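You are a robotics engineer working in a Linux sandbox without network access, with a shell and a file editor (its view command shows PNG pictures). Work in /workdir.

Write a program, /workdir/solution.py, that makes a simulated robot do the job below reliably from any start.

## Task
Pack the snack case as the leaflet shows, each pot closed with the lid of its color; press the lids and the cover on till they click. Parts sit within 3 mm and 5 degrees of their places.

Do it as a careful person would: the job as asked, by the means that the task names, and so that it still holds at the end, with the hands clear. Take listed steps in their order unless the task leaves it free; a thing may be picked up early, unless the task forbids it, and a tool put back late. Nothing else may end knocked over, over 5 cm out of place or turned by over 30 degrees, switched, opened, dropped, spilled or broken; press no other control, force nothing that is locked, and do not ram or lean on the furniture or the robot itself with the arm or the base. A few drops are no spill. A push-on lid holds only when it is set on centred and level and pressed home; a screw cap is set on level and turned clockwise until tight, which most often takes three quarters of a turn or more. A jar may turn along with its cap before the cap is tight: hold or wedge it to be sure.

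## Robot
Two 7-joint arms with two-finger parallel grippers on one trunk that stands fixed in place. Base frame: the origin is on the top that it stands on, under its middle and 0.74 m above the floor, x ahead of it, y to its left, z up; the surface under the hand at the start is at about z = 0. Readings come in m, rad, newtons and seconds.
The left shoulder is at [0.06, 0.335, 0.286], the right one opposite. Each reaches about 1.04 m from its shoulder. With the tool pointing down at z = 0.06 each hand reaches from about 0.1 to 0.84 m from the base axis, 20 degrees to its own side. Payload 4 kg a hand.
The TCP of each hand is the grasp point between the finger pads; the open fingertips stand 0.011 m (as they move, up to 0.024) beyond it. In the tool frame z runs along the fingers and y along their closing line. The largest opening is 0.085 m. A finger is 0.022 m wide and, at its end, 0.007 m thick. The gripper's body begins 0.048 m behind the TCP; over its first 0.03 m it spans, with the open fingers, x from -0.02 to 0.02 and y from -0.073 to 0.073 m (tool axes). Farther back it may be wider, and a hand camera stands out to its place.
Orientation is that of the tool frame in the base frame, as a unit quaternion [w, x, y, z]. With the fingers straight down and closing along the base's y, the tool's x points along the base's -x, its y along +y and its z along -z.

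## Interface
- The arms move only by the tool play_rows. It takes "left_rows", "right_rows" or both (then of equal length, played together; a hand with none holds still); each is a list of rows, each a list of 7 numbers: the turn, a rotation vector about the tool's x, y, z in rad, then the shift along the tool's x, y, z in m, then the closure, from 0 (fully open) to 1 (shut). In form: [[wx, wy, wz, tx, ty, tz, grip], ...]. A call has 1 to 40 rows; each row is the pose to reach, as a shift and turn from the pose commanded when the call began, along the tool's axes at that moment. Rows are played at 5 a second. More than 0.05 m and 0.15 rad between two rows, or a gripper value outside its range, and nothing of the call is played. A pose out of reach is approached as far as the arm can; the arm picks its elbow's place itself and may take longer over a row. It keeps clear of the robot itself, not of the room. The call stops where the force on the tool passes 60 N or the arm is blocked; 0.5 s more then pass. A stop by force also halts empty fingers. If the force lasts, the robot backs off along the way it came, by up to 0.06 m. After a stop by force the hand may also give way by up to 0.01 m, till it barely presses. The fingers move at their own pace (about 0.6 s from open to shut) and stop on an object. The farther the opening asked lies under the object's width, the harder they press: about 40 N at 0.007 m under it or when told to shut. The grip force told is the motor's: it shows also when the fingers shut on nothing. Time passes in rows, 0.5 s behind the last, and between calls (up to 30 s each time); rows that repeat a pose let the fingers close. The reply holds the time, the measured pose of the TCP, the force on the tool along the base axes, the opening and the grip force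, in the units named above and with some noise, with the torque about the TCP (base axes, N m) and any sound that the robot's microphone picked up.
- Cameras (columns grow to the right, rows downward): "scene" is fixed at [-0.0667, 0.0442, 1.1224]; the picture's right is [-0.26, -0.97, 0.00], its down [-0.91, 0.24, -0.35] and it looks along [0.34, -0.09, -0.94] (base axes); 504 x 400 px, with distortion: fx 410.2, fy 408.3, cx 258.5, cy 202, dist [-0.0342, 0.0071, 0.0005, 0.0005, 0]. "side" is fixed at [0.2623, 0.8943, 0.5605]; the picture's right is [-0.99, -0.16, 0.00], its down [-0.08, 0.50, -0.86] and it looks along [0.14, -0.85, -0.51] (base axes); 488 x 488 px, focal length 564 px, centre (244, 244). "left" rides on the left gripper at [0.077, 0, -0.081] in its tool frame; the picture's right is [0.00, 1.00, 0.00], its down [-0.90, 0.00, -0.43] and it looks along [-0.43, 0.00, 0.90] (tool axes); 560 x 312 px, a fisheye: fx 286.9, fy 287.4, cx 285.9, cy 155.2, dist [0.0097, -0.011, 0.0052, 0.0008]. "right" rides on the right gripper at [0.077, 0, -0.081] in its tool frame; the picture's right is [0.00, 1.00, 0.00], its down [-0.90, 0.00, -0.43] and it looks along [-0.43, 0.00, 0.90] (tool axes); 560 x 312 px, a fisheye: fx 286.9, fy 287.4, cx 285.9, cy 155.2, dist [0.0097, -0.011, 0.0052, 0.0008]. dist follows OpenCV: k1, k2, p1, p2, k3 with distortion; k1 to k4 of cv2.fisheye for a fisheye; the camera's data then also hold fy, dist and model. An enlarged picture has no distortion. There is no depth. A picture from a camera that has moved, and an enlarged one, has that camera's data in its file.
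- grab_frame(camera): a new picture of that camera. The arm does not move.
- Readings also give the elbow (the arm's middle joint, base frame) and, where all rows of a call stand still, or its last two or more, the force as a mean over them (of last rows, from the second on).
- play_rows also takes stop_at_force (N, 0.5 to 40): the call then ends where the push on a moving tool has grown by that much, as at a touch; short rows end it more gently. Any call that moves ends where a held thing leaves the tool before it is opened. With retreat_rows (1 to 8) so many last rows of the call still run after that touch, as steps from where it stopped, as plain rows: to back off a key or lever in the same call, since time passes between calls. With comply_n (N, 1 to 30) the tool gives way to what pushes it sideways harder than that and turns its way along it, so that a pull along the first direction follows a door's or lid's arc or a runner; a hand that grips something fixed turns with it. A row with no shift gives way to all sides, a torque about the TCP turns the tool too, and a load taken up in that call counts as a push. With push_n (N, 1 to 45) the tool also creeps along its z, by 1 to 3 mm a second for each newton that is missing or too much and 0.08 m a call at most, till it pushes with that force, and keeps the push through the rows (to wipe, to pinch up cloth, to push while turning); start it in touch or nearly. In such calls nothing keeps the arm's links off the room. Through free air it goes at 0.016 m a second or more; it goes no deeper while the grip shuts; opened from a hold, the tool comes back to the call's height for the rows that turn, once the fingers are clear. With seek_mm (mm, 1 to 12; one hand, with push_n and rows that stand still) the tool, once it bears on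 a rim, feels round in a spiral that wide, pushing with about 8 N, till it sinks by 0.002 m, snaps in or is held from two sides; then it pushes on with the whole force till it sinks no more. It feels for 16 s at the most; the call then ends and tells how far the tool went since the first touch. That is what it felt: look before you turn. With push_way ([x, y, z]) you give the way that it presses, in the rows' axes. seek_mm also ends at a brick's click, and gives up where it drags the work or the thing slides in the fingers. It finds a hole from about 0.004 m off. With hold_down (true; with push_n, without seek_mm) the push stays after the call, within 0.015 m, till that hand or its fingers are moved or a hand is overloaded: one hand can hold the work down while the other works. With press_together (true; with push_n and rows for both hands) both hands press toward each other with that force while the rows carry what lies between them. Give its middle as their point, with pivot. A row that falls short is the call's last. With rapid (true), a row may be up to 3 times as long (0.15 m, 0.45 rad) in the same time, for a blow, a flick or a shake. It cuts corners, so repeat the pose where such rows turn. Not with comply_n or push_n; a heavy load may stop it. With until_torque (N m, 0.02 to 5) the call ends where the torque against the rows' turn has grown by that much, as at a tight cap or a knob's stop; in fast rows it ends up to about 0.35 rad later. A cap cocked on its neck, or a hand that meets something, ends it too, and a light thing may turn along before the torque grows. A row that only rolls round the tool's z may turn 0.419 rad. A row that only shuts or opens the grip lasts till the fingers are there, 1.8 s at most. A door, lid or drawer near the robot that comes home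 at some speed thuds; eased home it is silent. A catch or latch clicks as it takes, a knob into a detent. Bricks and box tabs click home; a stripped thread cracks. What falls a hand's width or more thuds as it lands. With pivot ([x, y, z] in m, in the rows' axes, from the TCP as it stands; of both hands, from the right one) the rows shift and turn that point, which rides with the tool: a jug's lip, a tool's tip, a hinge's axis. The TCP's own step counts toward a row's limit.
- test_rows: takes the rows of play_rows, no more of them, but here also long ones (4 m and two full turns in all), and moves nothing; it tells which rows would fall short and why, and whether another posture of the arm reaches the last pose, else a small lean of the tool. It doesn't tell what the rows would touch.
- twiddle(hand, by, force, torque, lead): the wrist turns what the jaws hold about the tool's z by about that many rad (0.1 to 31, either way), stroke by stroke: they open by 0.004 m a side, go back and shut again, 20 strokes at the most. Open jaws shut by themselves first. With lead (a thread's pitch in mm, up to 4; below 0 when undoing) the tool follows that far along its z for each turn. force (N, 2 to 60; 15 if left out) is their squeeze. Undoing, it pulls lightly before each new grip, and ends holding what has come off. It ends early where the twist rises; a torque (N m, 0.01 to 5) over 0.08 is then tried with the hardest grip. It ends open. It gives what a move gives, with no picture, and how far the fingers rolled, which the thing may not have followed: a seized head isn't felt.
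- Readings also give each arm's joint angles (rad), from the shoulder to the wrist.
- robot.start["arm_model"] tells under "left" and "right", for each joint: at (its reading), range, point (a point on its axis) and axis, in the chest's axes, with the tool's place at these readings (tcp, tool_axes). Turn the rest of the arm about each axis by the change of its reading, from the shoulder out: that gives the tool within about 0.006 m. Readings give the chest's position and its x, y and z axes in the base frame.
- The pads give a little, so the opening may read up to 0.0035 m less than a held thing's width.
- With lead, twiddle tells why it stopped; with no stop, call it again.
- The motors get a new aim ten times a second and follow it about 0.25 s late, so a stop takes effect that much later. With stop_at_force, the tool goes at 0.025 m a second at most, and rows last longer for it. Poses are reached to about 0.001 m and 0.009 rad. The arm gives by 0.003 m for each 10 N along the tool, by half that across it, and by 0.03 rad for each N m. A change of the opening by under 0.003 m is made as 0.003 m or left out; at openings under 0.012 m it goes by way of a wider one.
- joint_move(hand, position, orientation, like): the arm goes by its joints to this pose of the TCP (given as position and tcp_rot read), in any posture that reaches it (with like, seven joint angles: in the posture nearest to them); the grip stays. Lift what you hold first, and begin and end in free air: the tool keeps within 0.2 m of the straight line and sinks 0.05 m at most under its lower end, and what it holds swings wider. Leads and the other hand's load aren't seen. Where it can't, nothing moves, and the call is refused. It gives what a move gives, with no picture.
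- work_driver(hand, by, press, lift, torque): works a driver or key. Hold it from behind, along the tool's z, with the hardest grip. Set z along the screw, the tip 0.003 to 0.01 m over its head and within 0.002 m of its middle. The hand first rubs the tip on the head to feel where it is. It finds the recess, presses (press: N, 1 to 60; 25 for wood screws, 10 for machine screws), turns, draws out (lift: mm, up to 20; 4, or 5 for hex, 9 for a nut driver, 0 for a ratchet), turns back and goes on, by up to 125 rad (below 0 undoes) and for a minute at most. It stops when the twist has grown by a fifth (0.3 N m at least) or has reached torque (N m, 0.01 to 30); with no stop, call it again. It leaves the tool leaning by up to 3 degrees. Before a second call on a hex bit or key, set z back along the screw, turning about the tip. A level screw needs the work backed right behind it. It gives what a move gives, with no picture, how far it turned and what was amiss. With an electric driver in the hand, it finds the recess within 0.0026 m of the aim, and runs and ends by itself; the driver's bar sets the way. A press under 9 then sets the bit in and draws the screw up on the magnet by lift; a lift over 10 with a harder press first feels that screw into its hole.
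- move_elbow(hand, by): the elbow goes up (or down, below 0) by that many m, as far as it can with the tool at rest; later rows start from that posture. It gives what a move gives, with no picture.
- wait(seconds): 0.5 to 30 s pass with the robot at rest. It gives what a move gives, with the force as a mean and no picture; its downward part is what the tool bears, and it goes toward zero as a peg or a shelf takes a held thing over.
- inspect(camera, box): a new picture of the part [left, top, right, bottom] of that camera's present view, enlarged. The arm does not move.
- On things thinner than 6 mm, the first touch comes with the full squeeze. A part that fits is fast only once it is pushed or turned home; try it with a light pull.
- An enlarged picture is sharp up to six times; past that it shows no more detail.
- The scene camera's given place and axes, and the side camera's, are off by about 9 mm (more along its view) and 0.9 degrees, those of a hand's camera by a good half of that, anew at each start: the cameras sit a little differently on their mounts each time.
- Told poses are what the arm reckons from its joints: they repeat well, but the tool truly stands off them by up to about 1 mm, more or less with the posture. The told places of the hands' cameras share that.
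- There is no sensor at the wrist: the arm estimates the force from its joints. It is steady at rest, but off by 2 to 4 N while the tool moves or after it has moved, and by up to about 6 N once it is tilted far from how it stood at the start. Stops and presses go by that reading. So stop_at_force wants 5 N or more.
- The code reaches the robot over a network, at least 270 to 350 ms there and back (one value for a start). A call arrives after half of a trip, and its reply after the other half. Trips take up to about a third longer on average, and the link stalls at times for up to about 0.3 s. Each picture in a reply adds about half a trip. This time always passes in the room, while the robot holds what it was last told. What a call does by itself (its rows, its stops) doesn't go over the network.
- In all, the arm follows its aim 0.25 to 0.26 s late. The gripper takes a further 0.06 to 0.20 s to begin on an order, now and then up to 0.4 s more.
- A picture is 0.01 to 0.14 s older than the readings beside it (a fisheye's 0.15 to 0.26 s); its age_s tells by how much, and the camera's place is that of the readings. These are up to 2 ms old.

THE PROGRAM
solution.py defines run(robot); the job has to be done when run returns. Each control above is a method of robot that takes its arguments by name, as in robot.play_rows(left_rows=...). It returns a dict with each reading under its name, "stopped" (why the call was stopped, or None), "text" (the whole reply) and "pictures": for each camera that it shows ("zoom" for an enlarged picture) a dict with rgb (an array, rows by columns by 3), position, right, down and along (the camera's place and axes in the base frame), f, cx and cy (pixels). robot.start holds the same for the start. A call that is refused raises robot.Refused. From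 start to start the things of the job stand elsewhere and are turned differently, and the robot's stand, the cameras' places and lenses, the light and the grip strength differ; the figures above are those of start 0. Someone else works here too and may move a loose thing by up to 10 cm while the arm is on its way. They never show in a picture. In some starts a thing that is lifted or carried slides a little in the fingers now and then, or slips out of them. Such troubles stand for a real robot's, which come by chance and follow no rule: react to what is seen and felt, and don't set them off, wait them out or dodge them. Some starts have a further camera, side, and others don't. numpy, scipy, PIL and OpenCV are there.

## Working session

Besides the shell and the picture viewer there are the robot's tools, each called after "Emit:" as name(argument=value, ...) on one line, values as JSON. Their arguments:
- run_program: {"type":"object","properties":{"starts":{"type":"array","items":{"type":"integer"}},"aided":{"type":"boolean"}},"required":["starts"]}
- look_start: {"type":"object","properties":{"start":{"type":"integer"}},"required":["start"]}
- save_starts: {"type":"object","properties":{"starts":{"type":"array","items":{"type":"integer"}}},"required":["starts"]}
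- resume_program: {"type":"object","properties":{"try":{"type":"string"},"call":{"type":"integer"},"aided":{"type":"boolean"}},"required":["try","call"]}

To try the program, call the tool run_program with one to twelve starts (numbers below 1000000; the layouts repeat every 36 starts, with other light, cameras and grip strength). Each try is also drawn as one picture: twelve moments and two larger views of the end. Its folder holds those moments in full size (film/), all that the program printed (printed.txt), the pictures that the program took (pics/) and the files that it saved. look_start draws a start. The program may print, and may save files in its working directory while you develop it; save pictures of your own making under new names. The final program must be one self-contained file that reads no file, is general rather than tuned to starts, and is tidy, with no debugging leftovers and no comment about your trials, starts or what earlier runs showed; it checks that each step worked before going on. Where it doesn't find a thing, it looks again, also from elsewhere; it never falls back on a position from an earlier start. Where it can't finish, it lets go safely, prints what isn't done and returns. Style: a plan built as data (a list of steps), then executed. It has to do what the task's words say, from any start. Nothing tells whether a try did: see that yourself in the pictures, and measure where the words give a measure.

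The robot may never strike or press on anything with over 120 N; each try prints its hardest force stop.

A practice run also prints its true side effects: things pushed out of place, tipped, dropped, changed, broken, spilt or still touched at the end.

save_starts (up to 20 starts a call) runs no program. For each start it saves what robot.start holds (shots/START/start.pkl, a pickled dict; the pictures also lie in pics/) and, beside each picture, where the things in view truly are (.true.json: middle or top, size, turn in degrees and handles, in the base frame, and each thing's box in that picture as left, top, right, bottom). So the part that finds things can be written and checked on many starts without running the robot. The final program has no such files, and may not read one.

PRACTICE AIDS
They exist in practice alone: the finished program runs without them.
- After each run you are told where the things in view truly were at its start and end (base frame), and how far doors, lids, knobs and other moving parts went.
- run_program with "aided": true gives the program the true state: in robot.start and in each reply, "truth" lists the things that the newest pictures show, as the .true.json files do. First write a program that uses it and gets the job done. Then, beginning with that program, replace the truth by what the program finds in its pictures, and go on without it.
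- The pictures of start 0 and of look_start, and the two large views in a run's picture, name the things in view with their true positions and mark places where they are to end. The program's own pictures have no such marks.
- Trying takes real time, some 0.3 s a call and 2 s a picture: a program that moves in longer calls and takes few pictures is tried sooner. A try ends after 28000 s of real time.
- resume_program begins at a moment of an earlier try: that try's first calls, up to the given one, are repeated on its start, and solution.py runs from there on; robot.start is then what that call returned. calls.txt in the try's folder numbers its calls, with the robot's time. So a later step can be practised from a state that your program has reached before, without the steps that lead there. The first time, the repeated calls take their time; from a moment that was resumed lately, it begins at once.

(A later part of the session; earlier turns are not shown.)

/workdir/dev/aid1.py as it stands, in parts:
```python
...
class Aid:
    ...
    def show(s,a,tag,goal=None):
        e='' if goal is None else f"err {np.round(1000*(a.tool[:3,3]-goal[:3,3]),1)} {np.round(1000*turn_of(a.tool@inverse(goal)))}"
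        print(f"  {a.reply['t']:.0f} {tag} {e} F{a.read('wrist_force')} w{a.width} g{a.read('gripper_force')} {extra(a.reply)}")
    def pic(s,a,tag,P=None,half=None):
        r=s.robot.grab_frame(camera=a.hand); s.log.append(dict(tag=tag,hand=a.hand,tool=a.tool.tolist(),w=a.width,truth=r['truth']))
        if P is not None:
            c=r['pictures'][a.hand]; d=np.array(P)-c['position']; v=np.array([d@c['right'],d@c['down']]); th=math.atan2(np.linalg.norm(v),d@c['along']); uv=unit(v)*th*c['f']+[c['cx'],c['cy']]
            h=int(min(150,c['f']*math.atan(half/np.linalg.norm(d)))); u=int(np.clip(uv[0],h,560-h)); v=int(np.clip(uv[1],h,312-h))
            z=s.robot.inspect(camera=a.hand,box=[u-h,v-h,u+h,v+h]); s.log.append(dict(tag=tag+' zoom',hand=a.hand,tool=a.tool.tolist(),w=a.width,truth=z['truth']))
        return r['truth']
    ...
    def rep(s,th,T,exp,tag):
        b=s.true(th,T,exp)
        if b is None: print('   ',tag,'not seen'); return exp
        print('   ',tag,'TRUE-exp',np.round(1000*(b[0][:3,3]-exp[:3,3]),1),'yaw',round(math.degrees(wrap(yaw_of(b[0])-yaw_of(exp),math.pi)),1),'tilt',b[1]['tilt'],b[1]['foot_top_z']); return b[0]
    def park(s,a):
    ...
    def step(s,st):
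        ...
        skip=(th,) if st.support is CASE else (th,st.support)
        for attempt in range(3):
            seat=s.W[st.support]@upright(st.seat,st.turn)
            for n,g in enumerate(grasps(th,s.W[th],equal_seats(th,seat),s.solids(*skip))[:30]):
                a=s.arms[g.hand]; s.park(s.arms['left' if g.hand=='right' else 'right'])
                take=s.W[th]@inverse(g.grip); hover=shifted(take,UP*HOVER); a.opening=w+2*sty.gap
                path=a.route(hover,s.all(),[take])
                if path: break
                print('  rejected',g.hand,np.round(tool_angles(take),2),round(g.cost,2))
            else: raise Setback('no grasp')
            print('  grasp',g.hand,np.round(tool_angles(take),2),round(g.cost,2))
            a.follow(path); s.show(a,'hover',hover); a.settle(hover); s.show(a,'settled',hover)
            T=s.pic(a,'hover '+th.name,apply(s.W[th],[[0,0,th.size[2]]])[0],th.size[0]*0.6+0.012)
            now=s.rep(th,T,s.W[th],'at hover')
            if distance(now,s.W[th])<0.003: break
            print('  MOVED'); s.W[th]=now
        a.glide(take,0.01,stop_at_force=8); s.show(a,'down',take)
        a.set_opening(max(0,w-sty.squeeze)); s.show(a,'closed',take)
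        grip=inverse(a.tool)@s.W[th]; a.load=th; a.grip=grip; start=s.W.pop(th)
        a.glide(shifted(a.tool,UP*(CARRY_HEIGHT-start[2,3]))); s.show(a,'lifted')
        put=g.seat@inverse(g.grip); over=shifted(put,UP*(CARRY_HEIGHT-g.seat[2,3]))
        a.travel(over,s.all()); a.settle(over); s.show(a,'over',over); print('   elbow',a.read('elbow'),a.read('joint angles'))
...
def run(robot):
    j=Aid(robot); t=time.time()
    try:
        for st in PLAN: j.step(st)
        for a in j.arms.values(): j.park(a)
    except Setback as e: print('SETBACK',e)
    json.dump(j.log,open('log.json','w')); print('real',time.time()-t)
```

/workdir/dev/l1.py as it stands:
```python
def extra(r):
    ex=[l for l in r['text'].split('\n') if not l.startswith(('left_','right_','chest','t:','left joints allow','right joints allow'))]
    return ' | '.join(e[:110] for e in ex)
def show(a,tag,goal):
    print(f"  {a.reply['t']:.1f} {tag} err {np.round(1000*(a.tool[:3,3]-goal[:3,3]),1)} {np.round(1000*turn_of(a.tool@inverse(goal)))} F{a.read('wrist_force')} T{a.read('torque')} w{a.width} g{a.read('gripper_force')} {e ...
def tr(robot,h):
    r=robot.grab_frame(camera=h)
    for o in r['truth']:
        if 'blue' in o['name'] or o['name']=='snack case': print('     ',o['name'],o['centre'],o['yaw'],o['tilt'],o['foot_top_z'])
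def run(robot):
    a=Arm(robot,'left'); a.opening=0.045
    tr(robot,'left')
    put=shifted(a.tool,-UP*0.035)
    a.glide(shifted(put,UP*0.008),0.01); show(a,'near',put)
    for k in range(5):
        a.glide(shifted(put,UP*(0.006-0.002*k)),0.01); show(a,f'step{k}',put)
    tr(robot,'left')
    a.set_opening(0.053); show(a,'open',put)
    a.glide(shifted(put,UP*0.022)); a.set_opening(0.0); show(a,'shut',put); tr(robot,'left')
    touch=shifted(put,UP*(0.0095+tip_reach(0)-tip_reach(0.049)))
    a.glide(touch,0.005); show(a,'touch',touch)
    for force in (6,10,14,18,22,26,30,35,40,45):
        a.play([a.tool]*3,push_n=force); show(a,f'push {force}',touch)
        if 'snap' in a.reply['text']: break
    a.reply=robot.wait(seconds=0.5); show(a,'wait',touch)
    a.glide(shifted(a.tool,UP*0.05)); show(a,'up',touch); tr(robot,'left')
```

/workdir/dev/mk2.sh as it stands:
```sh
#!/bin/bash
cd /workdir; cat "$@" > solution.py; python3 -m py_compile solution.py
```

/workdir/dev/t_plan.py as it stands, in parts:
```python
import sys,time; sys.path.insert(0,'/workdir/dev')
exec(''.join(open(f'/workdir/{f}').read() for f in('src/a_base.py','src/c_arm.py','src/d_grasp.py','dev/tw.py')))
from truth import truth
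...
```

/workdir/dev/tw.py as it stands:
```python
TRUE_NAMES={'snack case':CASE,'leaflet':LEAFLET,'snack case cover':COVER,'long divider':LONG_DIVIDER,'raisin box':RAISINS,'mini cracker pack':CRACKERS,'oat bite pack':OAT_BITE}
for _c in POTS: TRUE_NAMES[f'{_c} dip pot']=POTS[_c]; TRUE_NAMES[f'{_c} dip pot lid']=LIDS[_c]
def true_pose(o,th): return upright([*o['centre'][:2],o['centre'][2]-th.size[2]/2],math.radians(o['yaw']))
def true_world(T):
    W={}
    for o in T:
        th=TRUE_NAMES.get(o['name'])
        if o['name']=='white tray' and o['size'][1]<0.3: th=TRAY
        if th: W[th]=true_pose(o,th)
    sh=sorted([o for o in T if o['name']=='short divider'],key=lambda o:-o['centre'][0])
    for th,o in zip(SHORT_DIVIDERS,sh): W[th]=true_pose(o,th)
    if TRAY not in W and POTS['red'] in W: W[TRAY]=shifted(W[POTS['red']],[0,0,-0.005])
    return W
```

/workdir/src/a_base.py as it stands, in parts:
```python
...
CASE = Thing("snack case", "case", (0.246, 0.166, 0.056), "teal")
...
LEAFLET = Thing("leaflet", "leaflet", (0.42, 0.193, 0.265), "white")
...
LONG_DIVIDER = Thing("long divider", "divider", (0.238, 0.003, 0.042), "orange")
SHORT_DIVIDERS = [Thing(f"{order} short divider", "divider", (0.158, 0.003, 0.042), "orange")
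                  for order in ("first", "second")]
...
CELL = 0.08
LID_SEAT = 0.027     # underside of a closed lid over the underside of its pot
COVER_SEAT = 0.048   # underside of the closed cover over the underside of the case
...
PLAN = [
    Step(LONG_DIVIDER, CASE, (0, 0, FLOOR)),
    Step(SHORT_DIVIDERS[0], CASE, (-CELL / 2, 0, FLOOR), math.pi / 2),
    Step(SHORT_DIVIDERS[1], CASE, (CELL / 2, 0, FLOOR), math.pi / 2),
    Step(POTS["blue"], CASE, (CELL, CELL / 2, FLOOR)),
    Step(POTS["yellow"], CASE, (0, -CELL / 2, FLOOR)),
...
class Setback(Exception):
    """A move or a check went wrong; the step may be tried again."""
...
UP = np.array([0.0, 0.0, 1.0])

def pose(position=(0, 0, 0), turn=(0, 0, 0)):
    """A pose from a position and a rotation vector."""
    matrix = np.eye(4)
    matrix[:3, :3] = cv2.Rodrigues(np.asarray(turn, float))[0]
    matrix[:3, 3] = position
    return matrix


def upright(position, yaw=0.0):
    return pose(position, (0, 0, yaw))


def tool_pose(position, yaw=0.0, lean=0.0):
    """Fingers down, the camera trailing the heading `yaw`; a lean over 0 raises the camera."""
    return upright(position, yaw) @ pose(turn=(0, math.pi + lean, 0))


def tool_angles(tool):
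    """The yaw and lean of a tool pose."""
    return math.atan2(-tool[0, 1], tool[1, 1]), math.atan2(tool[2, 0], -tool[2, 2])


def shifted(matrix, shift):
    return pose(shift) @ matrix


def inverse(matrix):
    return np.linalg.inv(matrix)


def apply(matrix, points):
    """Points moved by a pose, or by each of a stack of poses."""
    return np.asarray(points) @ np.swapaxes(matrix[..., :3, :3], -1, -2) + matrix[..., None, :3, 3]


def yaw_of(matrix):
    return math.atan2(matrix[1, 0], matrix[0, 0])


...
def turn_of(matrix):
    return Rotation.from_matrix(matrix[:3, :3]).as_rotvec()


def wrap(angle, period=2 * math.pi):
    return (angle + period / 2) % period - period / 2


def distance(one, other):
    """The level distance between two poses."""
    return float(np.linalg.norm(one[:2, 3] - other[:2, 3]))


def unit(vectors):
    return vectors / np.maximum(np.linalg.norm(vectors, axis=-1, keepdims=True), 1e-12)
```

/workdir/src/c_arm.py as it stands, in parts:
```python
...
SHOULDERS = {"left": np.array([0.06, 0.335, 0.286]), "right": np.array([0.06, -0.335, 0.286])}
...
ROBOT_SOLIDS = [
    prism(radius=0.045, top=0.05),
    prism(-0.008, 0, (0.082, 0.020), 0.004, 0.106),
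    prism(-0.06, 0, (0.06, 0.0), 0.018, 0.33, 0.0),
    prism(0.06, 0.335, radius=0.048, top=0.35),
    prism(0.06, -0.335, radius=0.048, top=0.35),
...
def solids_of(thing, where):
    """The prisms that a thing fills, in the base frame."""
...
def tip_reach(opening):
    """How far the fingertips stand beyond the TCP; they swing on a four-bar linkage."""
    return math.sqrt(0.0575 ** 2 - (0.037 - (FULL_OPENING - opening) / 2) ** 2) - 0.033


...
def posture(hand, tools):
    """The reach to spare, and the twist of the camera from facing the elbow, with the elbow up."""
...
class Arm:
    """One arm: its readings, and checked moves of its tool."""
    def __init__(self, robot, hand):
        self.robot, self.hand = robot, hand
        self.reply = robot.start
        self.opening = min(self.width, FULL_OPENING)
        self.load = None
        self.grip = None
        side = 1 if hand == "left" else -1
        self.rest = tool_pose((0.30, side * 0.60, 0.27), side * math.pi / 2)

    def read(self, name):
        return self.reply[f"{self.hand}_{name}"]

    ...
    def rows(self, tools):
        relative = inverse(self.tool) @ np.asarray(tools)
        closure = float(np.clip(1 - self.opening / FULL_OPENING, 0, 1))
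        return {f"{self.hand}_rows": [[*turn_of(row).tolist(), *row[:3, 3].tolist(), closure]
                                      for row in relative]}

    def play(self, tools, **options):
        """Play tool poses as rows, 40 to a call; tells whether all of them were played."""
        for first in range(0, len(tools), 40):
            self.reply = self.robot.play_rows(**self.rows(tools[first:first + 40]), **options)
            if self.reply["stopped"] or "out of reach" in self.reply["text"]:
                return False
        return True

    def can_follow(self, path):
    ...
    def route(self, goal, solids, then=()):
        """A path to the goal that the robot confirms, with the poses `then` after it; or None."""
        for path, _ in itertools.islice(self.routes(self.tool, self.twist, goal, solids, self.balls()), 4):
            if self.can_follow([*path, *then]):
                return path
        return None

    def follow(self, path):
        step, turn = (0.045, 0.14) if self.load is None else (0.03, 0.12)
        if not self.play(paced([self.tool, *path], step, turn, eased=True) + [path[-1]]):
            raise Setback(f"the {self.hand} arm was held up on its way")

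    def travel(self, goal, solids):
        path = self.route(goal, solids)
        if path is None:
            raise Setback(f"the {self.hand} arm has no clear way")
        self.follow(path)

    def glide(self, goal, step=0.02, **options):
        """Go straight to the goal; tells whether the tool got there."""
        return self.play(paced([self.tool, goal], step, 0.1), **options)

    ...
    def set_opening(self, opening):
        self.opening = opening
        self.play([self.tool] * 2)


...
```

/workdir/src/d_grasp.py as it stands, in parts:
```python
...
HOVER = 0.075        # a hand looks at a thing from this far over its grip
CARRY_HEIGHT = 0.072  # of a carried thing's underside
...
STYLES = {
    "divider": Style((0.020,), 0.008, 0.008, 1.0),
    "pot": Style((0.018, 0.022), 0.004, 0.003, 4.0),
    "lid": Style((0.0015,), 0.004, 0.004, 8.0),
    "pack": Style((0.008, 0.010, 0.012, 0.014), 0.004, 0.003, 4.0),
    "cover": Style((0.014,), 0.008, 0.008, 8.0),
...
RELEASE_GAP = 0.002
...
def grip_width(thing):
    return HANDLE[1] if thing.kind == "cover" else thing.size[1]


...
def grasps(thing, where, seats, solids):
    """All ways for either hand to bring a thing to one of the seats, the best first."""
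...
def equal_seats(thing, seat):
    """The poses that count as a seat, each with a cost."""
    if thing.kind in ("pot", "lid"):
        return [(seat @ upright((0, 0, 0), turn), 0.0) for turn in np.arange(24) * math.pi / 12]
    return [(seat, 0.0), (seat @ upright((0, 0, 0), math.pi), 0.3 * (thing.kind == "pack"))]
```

View /workdir/dev/view/a.png

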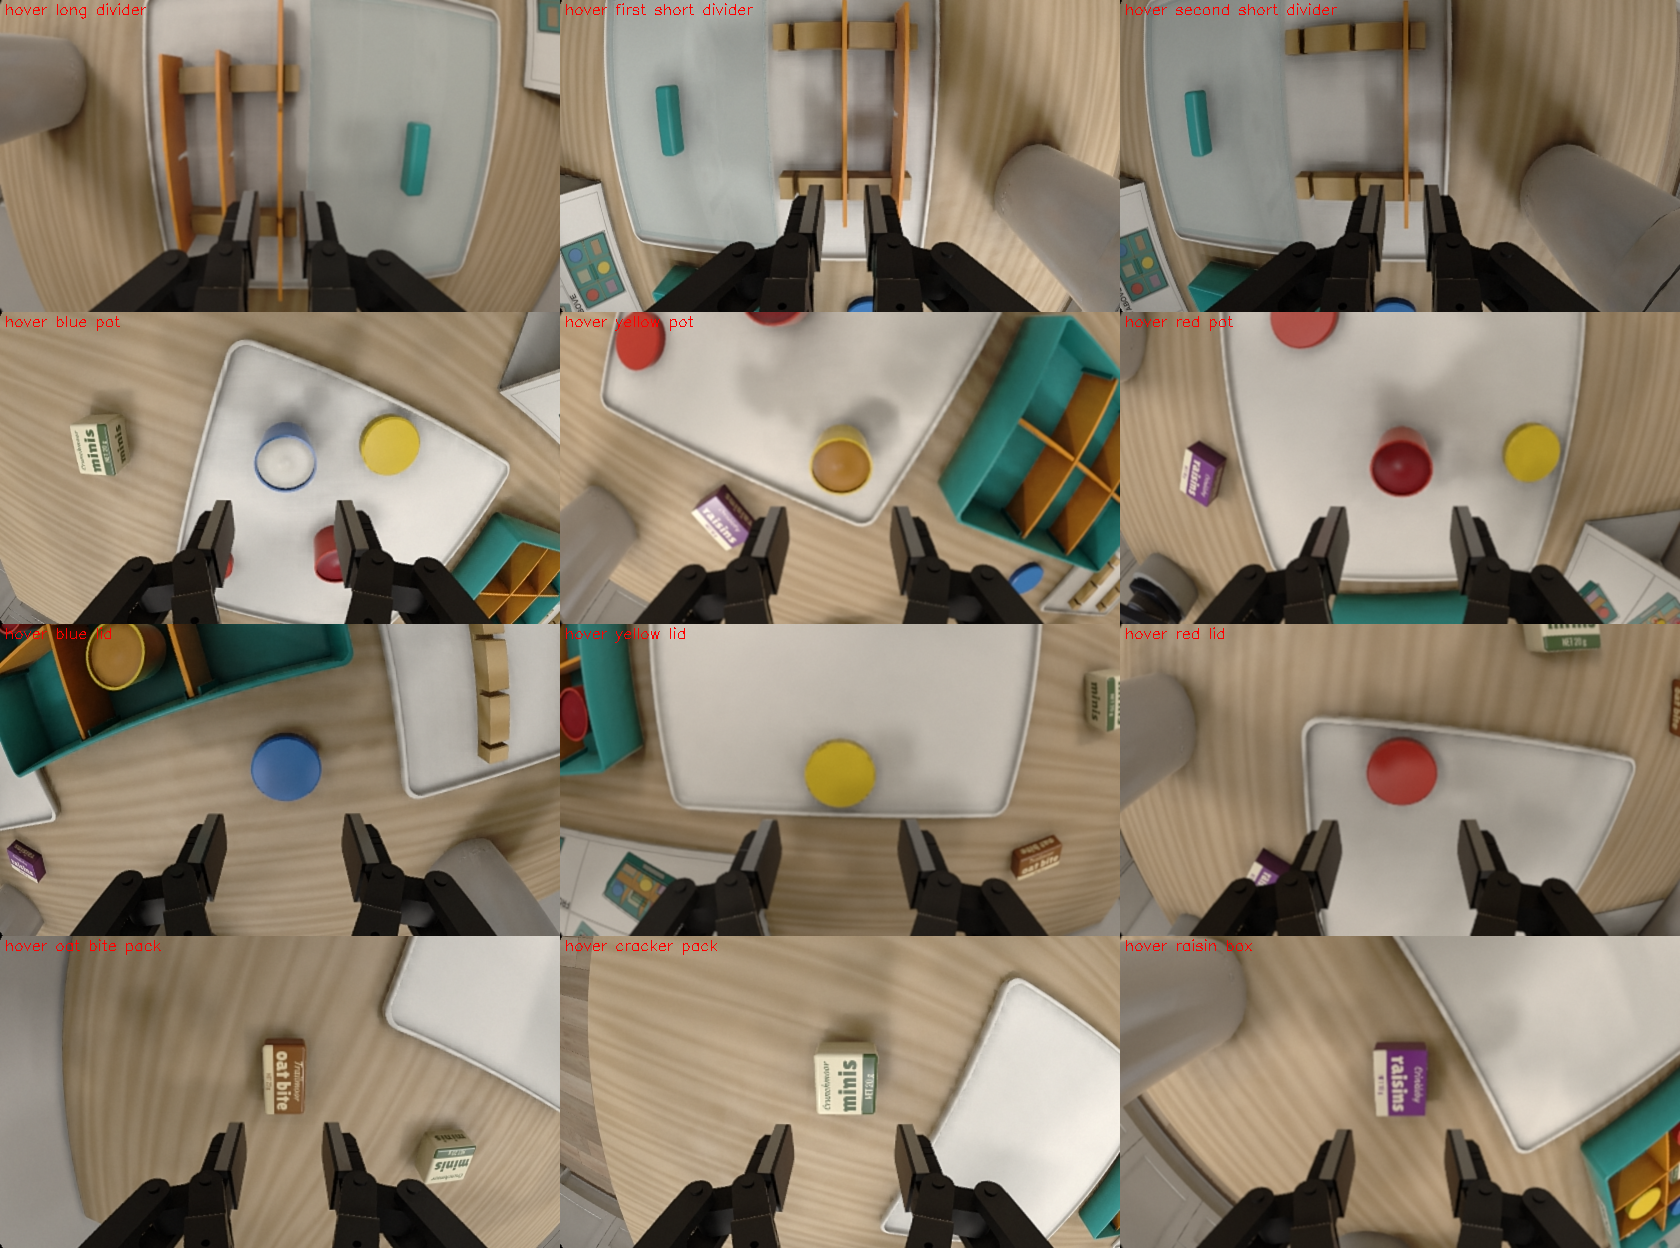

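View /workdir/dev/view/b.png

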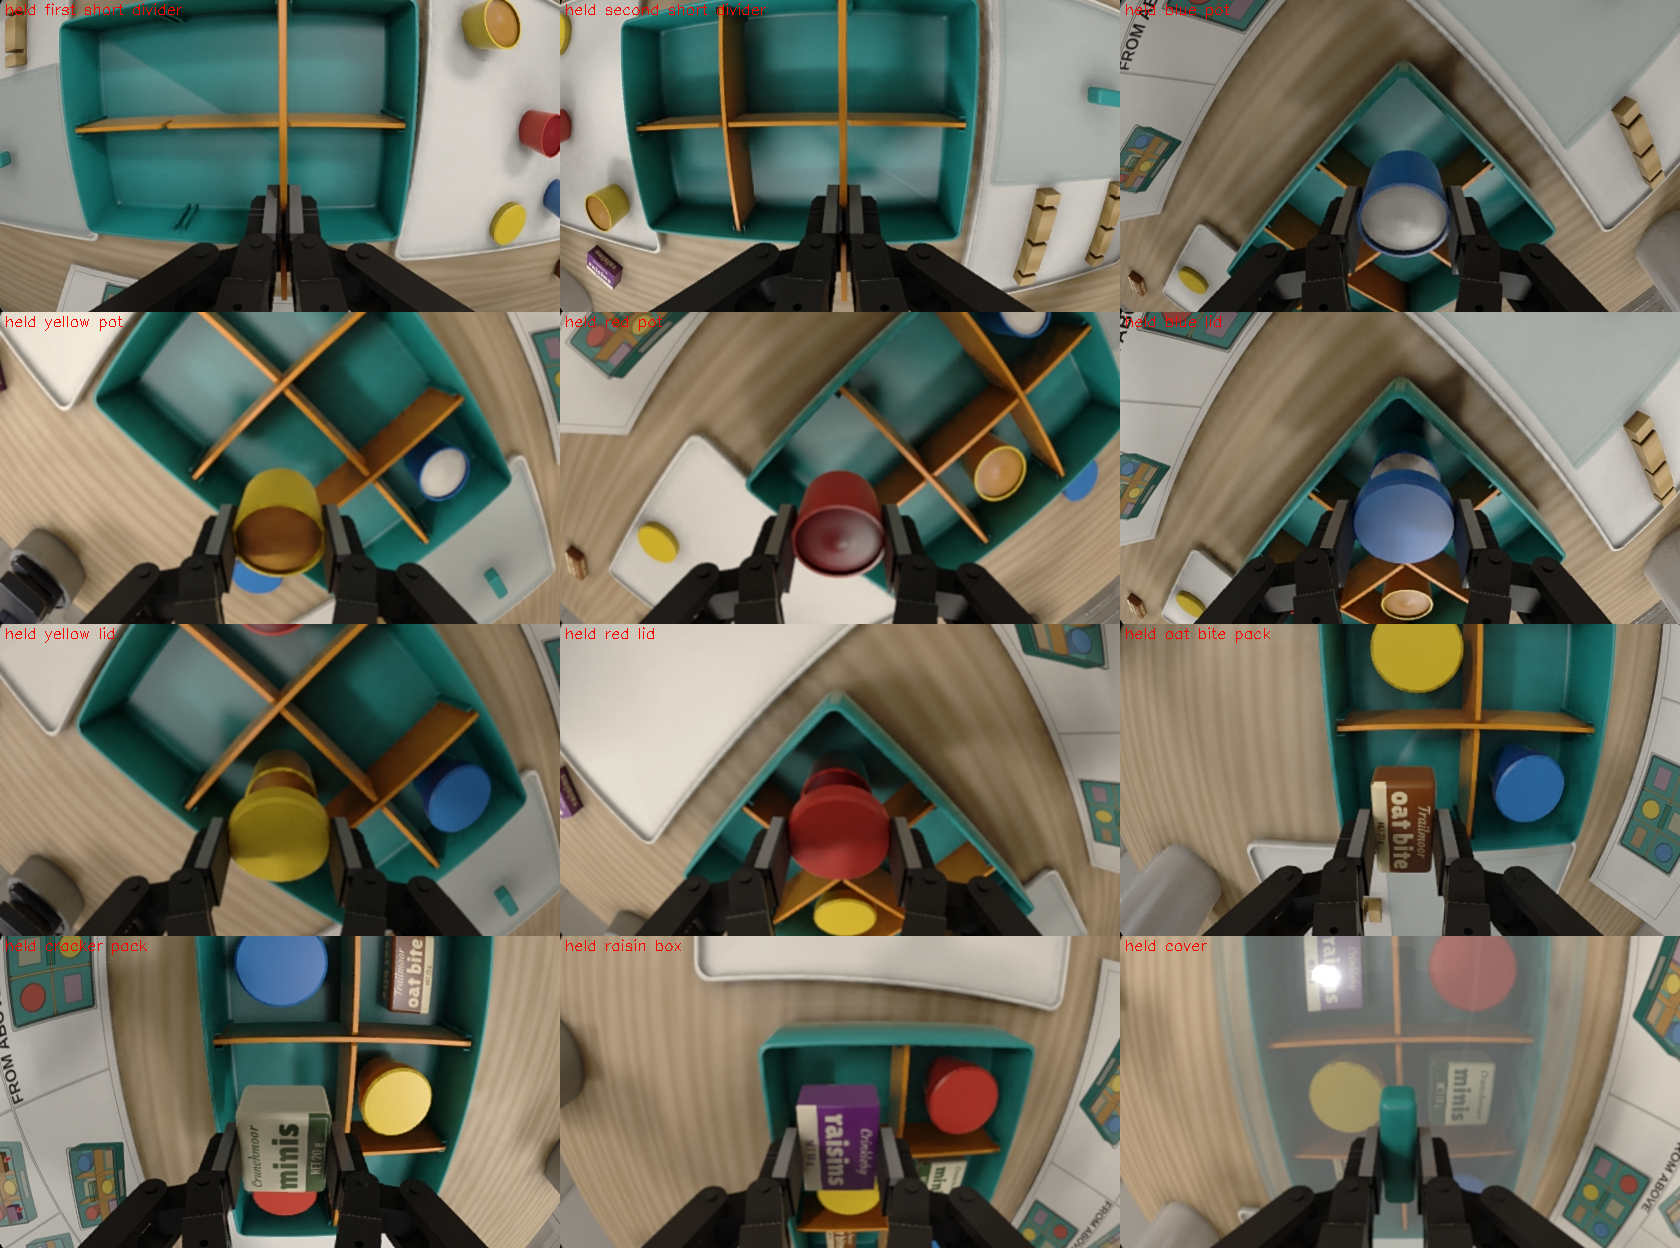

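```bash
cd /workdir && python3 - <<'EOF'
import re
s=open('src/c_arm.py').read()
s=s.replace('''        self.reply = robot.start
        self.opening''','''        self.reply = robot.start
        self.aim = self.tool
        self.opening''')
s=s.replace("relative = inverse(self.tool) @ np.asarray(tools)","relative = inverse(self.aim) @ np.asarray(tools)")
s=s.replace('''            self.reply = self.robot.play_rows(**self.rows(tools[first:first + 40]), **options)
            if self.reply["stopped"] or "out of reach" in self.reply["text"]:
                return False
        return True
''','''            part = tools[first:first + 40]
            self.reply = self.robot.play_rows(**self.rows(part), **options)
            self.aim = self.tool
            if self.reply["stopped"] or "out of reach" in self.reply["text"]:
                return False
            error = inverse(self.tool) @ part[-1]
            if np.linalg.norm(error[:3, 3]) < 0.002 and "push_n" not in options:
                self.aim = self.tool @ pose(error[:3, 3] / 2, turn_of(error) / 2)
        return True
''')
open('src/c_arm.py','w').write(s)
s=open('src/a_base.py').read()
s=s.replace("LID_SEAT = 0.027 ","LID_SEAT = 0.029 ")
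open('src/a_base.py','w').write(s)
EOF
cat > dev/aid2.py <<'EOF'
import json,time
def extra(r):
    ex=[l for l in r['text'].split('\n') if not l.startswith(('left_','right_','chest','t:','left joints allow','right joints allow'))]
    return ' | '.join(e[:90] for e in ex)
LOOKS=[('left',(0.35,0.25,0.30),np.pi/2),('left',(0.33,0.60,0.30),-np.pi/2),('left',(0.35,0.22,0.30),-np.pi/2),
       ('right',(0.35,-0.15,0.30),-np.pi/2),('right',(0.33,-0.55,0.30),np.pi/2),('right',(0.35,-0.2,0.30),np.pi/2)]
class Aid:
    def __init__(s,robot):
        s.robot=robot; s.arms={h:Arm(robot,h) for h in SHOULDERS}; s.W=true_world(robot.start['truth']); s.log=[]
        if LEAFLET not in s.W: s.W[LEAFLET]=upright([0.635,s.W[CASE][1,3],0],-np.pi/2)
    def solids(s,*skip): return np.vstack([solids_of(k,v) for k,v in s.W.items() if k not in skip])
    def all(s,*skip): return np.vstack([s.solids(*skip),ROBOT_SOLIDS])
    def show(s,a,tag,goal=None):
        e='' if goal is None else f"err {np.round(1000*(a.tool[:3,3]-goal[:3,3]),1)} {np.round(1000*turn_of(a.tool@inverse(goal)))}"
        print(f"  {a.reply['t']:.0f} {tag} {e} F{a.read('wrist_force')} w{a.width} g{a.read('gripper_force')} {extra(a.reply)}")
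    def pic(s,a,tag,P=None,half=None):
        r=s.robot.grab_frame(camera=a.hand); s.log.append(dict(tag=tag,hand=a.hand,tool=a.tool.tolist(),w=a.width,truth=r['truth']))
        if P is not None:
            c=r['pictures'][a.hand]; d=np.array(P)-c['position']; v=np.array([d@c['right'],d@c['down']]); th=math.atan2(np.linalg.norm(v),d@c['along']); uv=unit(v)*th*c['f']+[c['cx'],c['cy']]
            h=int(min(150,c['f']*math.atan(half/np.linalg.norm(d)))); u=int(np.clip(uv[0],h,560-h)); v=int(np.clip(uv[1],h,312-h))
            z=s.robot.inspect(camera=a.hand,box=[u-h,v-h,u+h,v+h]); s.log.append(dict(tag=tag+' zoom',hand=a.hand,tool=a.tool.tolist(),w=a.width,truth=z['truth']))
        return r['truth']
    def true(s,th,T,near):
        best=None
        for o in T:
            k=TRUE_NAMES.get(o['name'])
            if k is th or (o['name']=='short divider' and th in SHORT_DIVIDERS):
                p=true_pose(o,th)
                if best is None or distance(p,near)<distance(best[0],near): best=(p,o)
        return best
    def rep(s,th,T,exp,tag):
        b=s.true(th,T,exp)
        if b is None: print('   ',tag,'not seen'); return exp
        d=b[0][:3,3]-exp[:3,3]; flag='!!' if np.linalg.norm(d)>0.0022 or b[1]['tilt']>1 else ''
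        print('   ',flag,tag,'TRUE-exp',np.round(1000*d,1),'yaw',round(math.degrees(wrap(yaw_of(b[0])-yaw_of(exp),math.pi)),1),'tilt',b[1]['tilt'],b[1]['foot_top_z']); return b[0]
    def park(s,a):
        if distance(a.tool,a.rest)>0.02: a.travel(a.rest,s.all())
    def survey(s):
        s.park(s.arms['right'])
        for h in SHOULDERS:
            a=s.arms[h]
            for hand,p,yaw in LOOKS:
                if hand!=h: continue
                try: a.travel(tool_pose(p,yaw),s.all())
                except Setback as e: print('look',p,e); continue
                T=s.pic(a,'survey')
                for k,v in true_world(T).items():
                    if k not in s.W: s.W[k]=v
            views=[tool_pose(s.W[CASE][:3,3]+UP*0.14,yaw_of(s.W[CASE])+k*np.pi/2+np.pi/4) for k in range(4)]
            tw=posture(h,views)[1]; order=np.argsort(tw)
            if a.twist>np.pi: order=order[::-1]
            for i in order:
                try: a.travel(views[i],s.all())
                except Setback as e: print('calib',i,tw[i],e); continue
                s.pic(a,'calib')
            s.park(a)
    def step(s,st):
        th=st.thing; sty=STYLES[th.kind]; w=grip_width(th); print(th.name)
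        skip=(th,) if st.support is CASE else (th,st.support)
        for attempt in range(3):
            seat=s.W[st.support]@upright(st.seat,st.turn)
            for n,g in enumerate(grasps(th,s.W[th],equal_seats(th,seat),s.solids(*skip))[:30]):
                a=s.arms[g.hand]; s.park(s.arms['left' if g.hand=='right' else 'right'])
                take=s.W[th]@inverse(g.grip); hover=shifted(take,UP*HOVER); a.opening=w+2*sty.gap
                path=a.route(hover,s.all(),[take])
                if path: break
                print('  rejected',g.hand,np.round(tool_angles(take),2),round(g.cost,2))
            else: raise Setback('no grasp')
            print('  grasp',g.hand,np.round(tool_angles(take),2),round(g.cost,2))
            a.follow(path); s.show(a,'hover',hover)
            T=s.pic(a,'hover '+th.name,apply(s.W[th],[[0,0,th.size[2]]])[0],th.size[0]*0.6+0.012)
            now=s.rep(th,T,s.W[th],'at hover')
            if distance(now,s.W[th])<0.003: break
            print('  !! MOVED'); s.W[th]=now
        a.glide(take,0.01,stop_at_force=8); s.show(a,'down',take)
        a.set_opening(max(0,w-sty.squeeze)); s.show(a,'closed',take)
        grip=inverse(a.tool)@s.W[th]; a.load=th; a.grip=grip; start=s.W.pop(th)
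        a.glide(shifted(a.tool,UP*(CARRY_HEIGHT-start[2,3]))); s.show(a,'lifted')
        T=s.pic(a,'lifted '+th.name); now=s.rep(th,T,a.tool@grip,'lifted')
        if abs(a.width-w)>0.004 or np.linalg.norm(now[:3,3]-(a.tool@grip)[:3,3])>0.025:
            print('  !! LOST at lift'); a.load=None; s.W[th]=now; return False
        put=g.seat@inverse(g.grip); over=shifted(put,UP*(CARRY_HEIGHT-g.seat[2,3]))
        try: a.travel(over,s.all())
        except Setback as e: print('  !!',e)
        s.show(a,'over',over)
        T=s.pic(a,'held '+th.name,apply(a.tool@grip,[[0,0,th.size[2]/2]])[0],0.045); now=s.rep(th,T,a.tool@grip,'held')
        if abs(a.width-w)>0.004 or np.linalg.norm(now[:3,3]-(a.tool@grip)[:3,3])>0.025:
            print('  !! LOST in carry'); a.load=None; s.W[th]=now; return False
        sup=s.rep(st.support,T,s.W[st.support],'support')
        d=(now[:3,3]-(a.tool@grip)[:3,3])-(sup[:3,3]-s.W[st.support][:3,3]); s.W[st.support]=sup
        if np.linalg.norm(d)>0.0015: print('  correcting',np.round(1000*d,1)); put=shifted(put,-d); a.glide(shifted(over,-d*[1,1,0]))
        a.glide(shifted(put,-UP*(0.003 if th.kind=='divider' else -0.001 if st.clicks else 0.0)),0.005,stop_at_force=6); s.show(a,'touch',put)
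        def press(goal):
            for force in (8,16,24,32,39,45):
                g2=goal.copy(); g2[2,3]=a.tool[2,3]
                a.play([g2]*4,push_n=force,push_way=(a.tool[:3,:3].T@-UP).tolist()); s.show(a,f'push {force}',goal)
                if 'snap' in a.reply['text']: break
            a.glide(shifted(goal,UP*0.01)); s.show(a,'eased',goal)
        a.load=None; a.set_opening(w+2*RELEASE_GAP+(0.012 if th.kind in('divider','cover') else 0)); s.show(a,'opened',put)
        if st.clicks:
            tool=tool_pose((0,0,0),tool_angles(a.tool)[0]); tool[:3,3]=(sup@upright(st.seat))[:3,3]+UP*(th.size[2]+0.001+tip_reach(0))
            a.glide(shifted(a.tool,UP*0.025)); a.set_opening(0); a.glide(shifted(tool,UP*0.01)); a.glide(tool,0.005); s.show(a,'on top',tool); press(tool)
            a.opening=0.05
        a.glide(shifted(put,UP*HOVER))
        T=s.pic(a,'done '+th.name,apply(g.seat,[[0,0,th.size[2]]])[0],0.04); s.W[th]=s.rep(th,T,sup@upright(st.seat,st.turn),'done'); s.W[CASE]=s.rep(CASE,T,s.W[CASE],'case')
        return True
def run(robot):
    j=Aid(robot); t=time.time()
    try:
        j.survey()
        for st in PLAN:
            for k in range(3):
                try:
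                    if j.step(st): break
                except Setback as e:
                    print('!! SETBACK',e); break
        for a in j.arms.values(): j.park(a)
    except Exception as e: print('!! ERROR',repr(e))
    json.dump(j.log,open('log.json','w')); print('\n'*60+'real',time.time()-t)
EOF
dev/mk2.sh src/a_base.py src/c_arm.py src/d_grasp.py dev/tw.py dev/aid2.py
```

```text
(no output)
```

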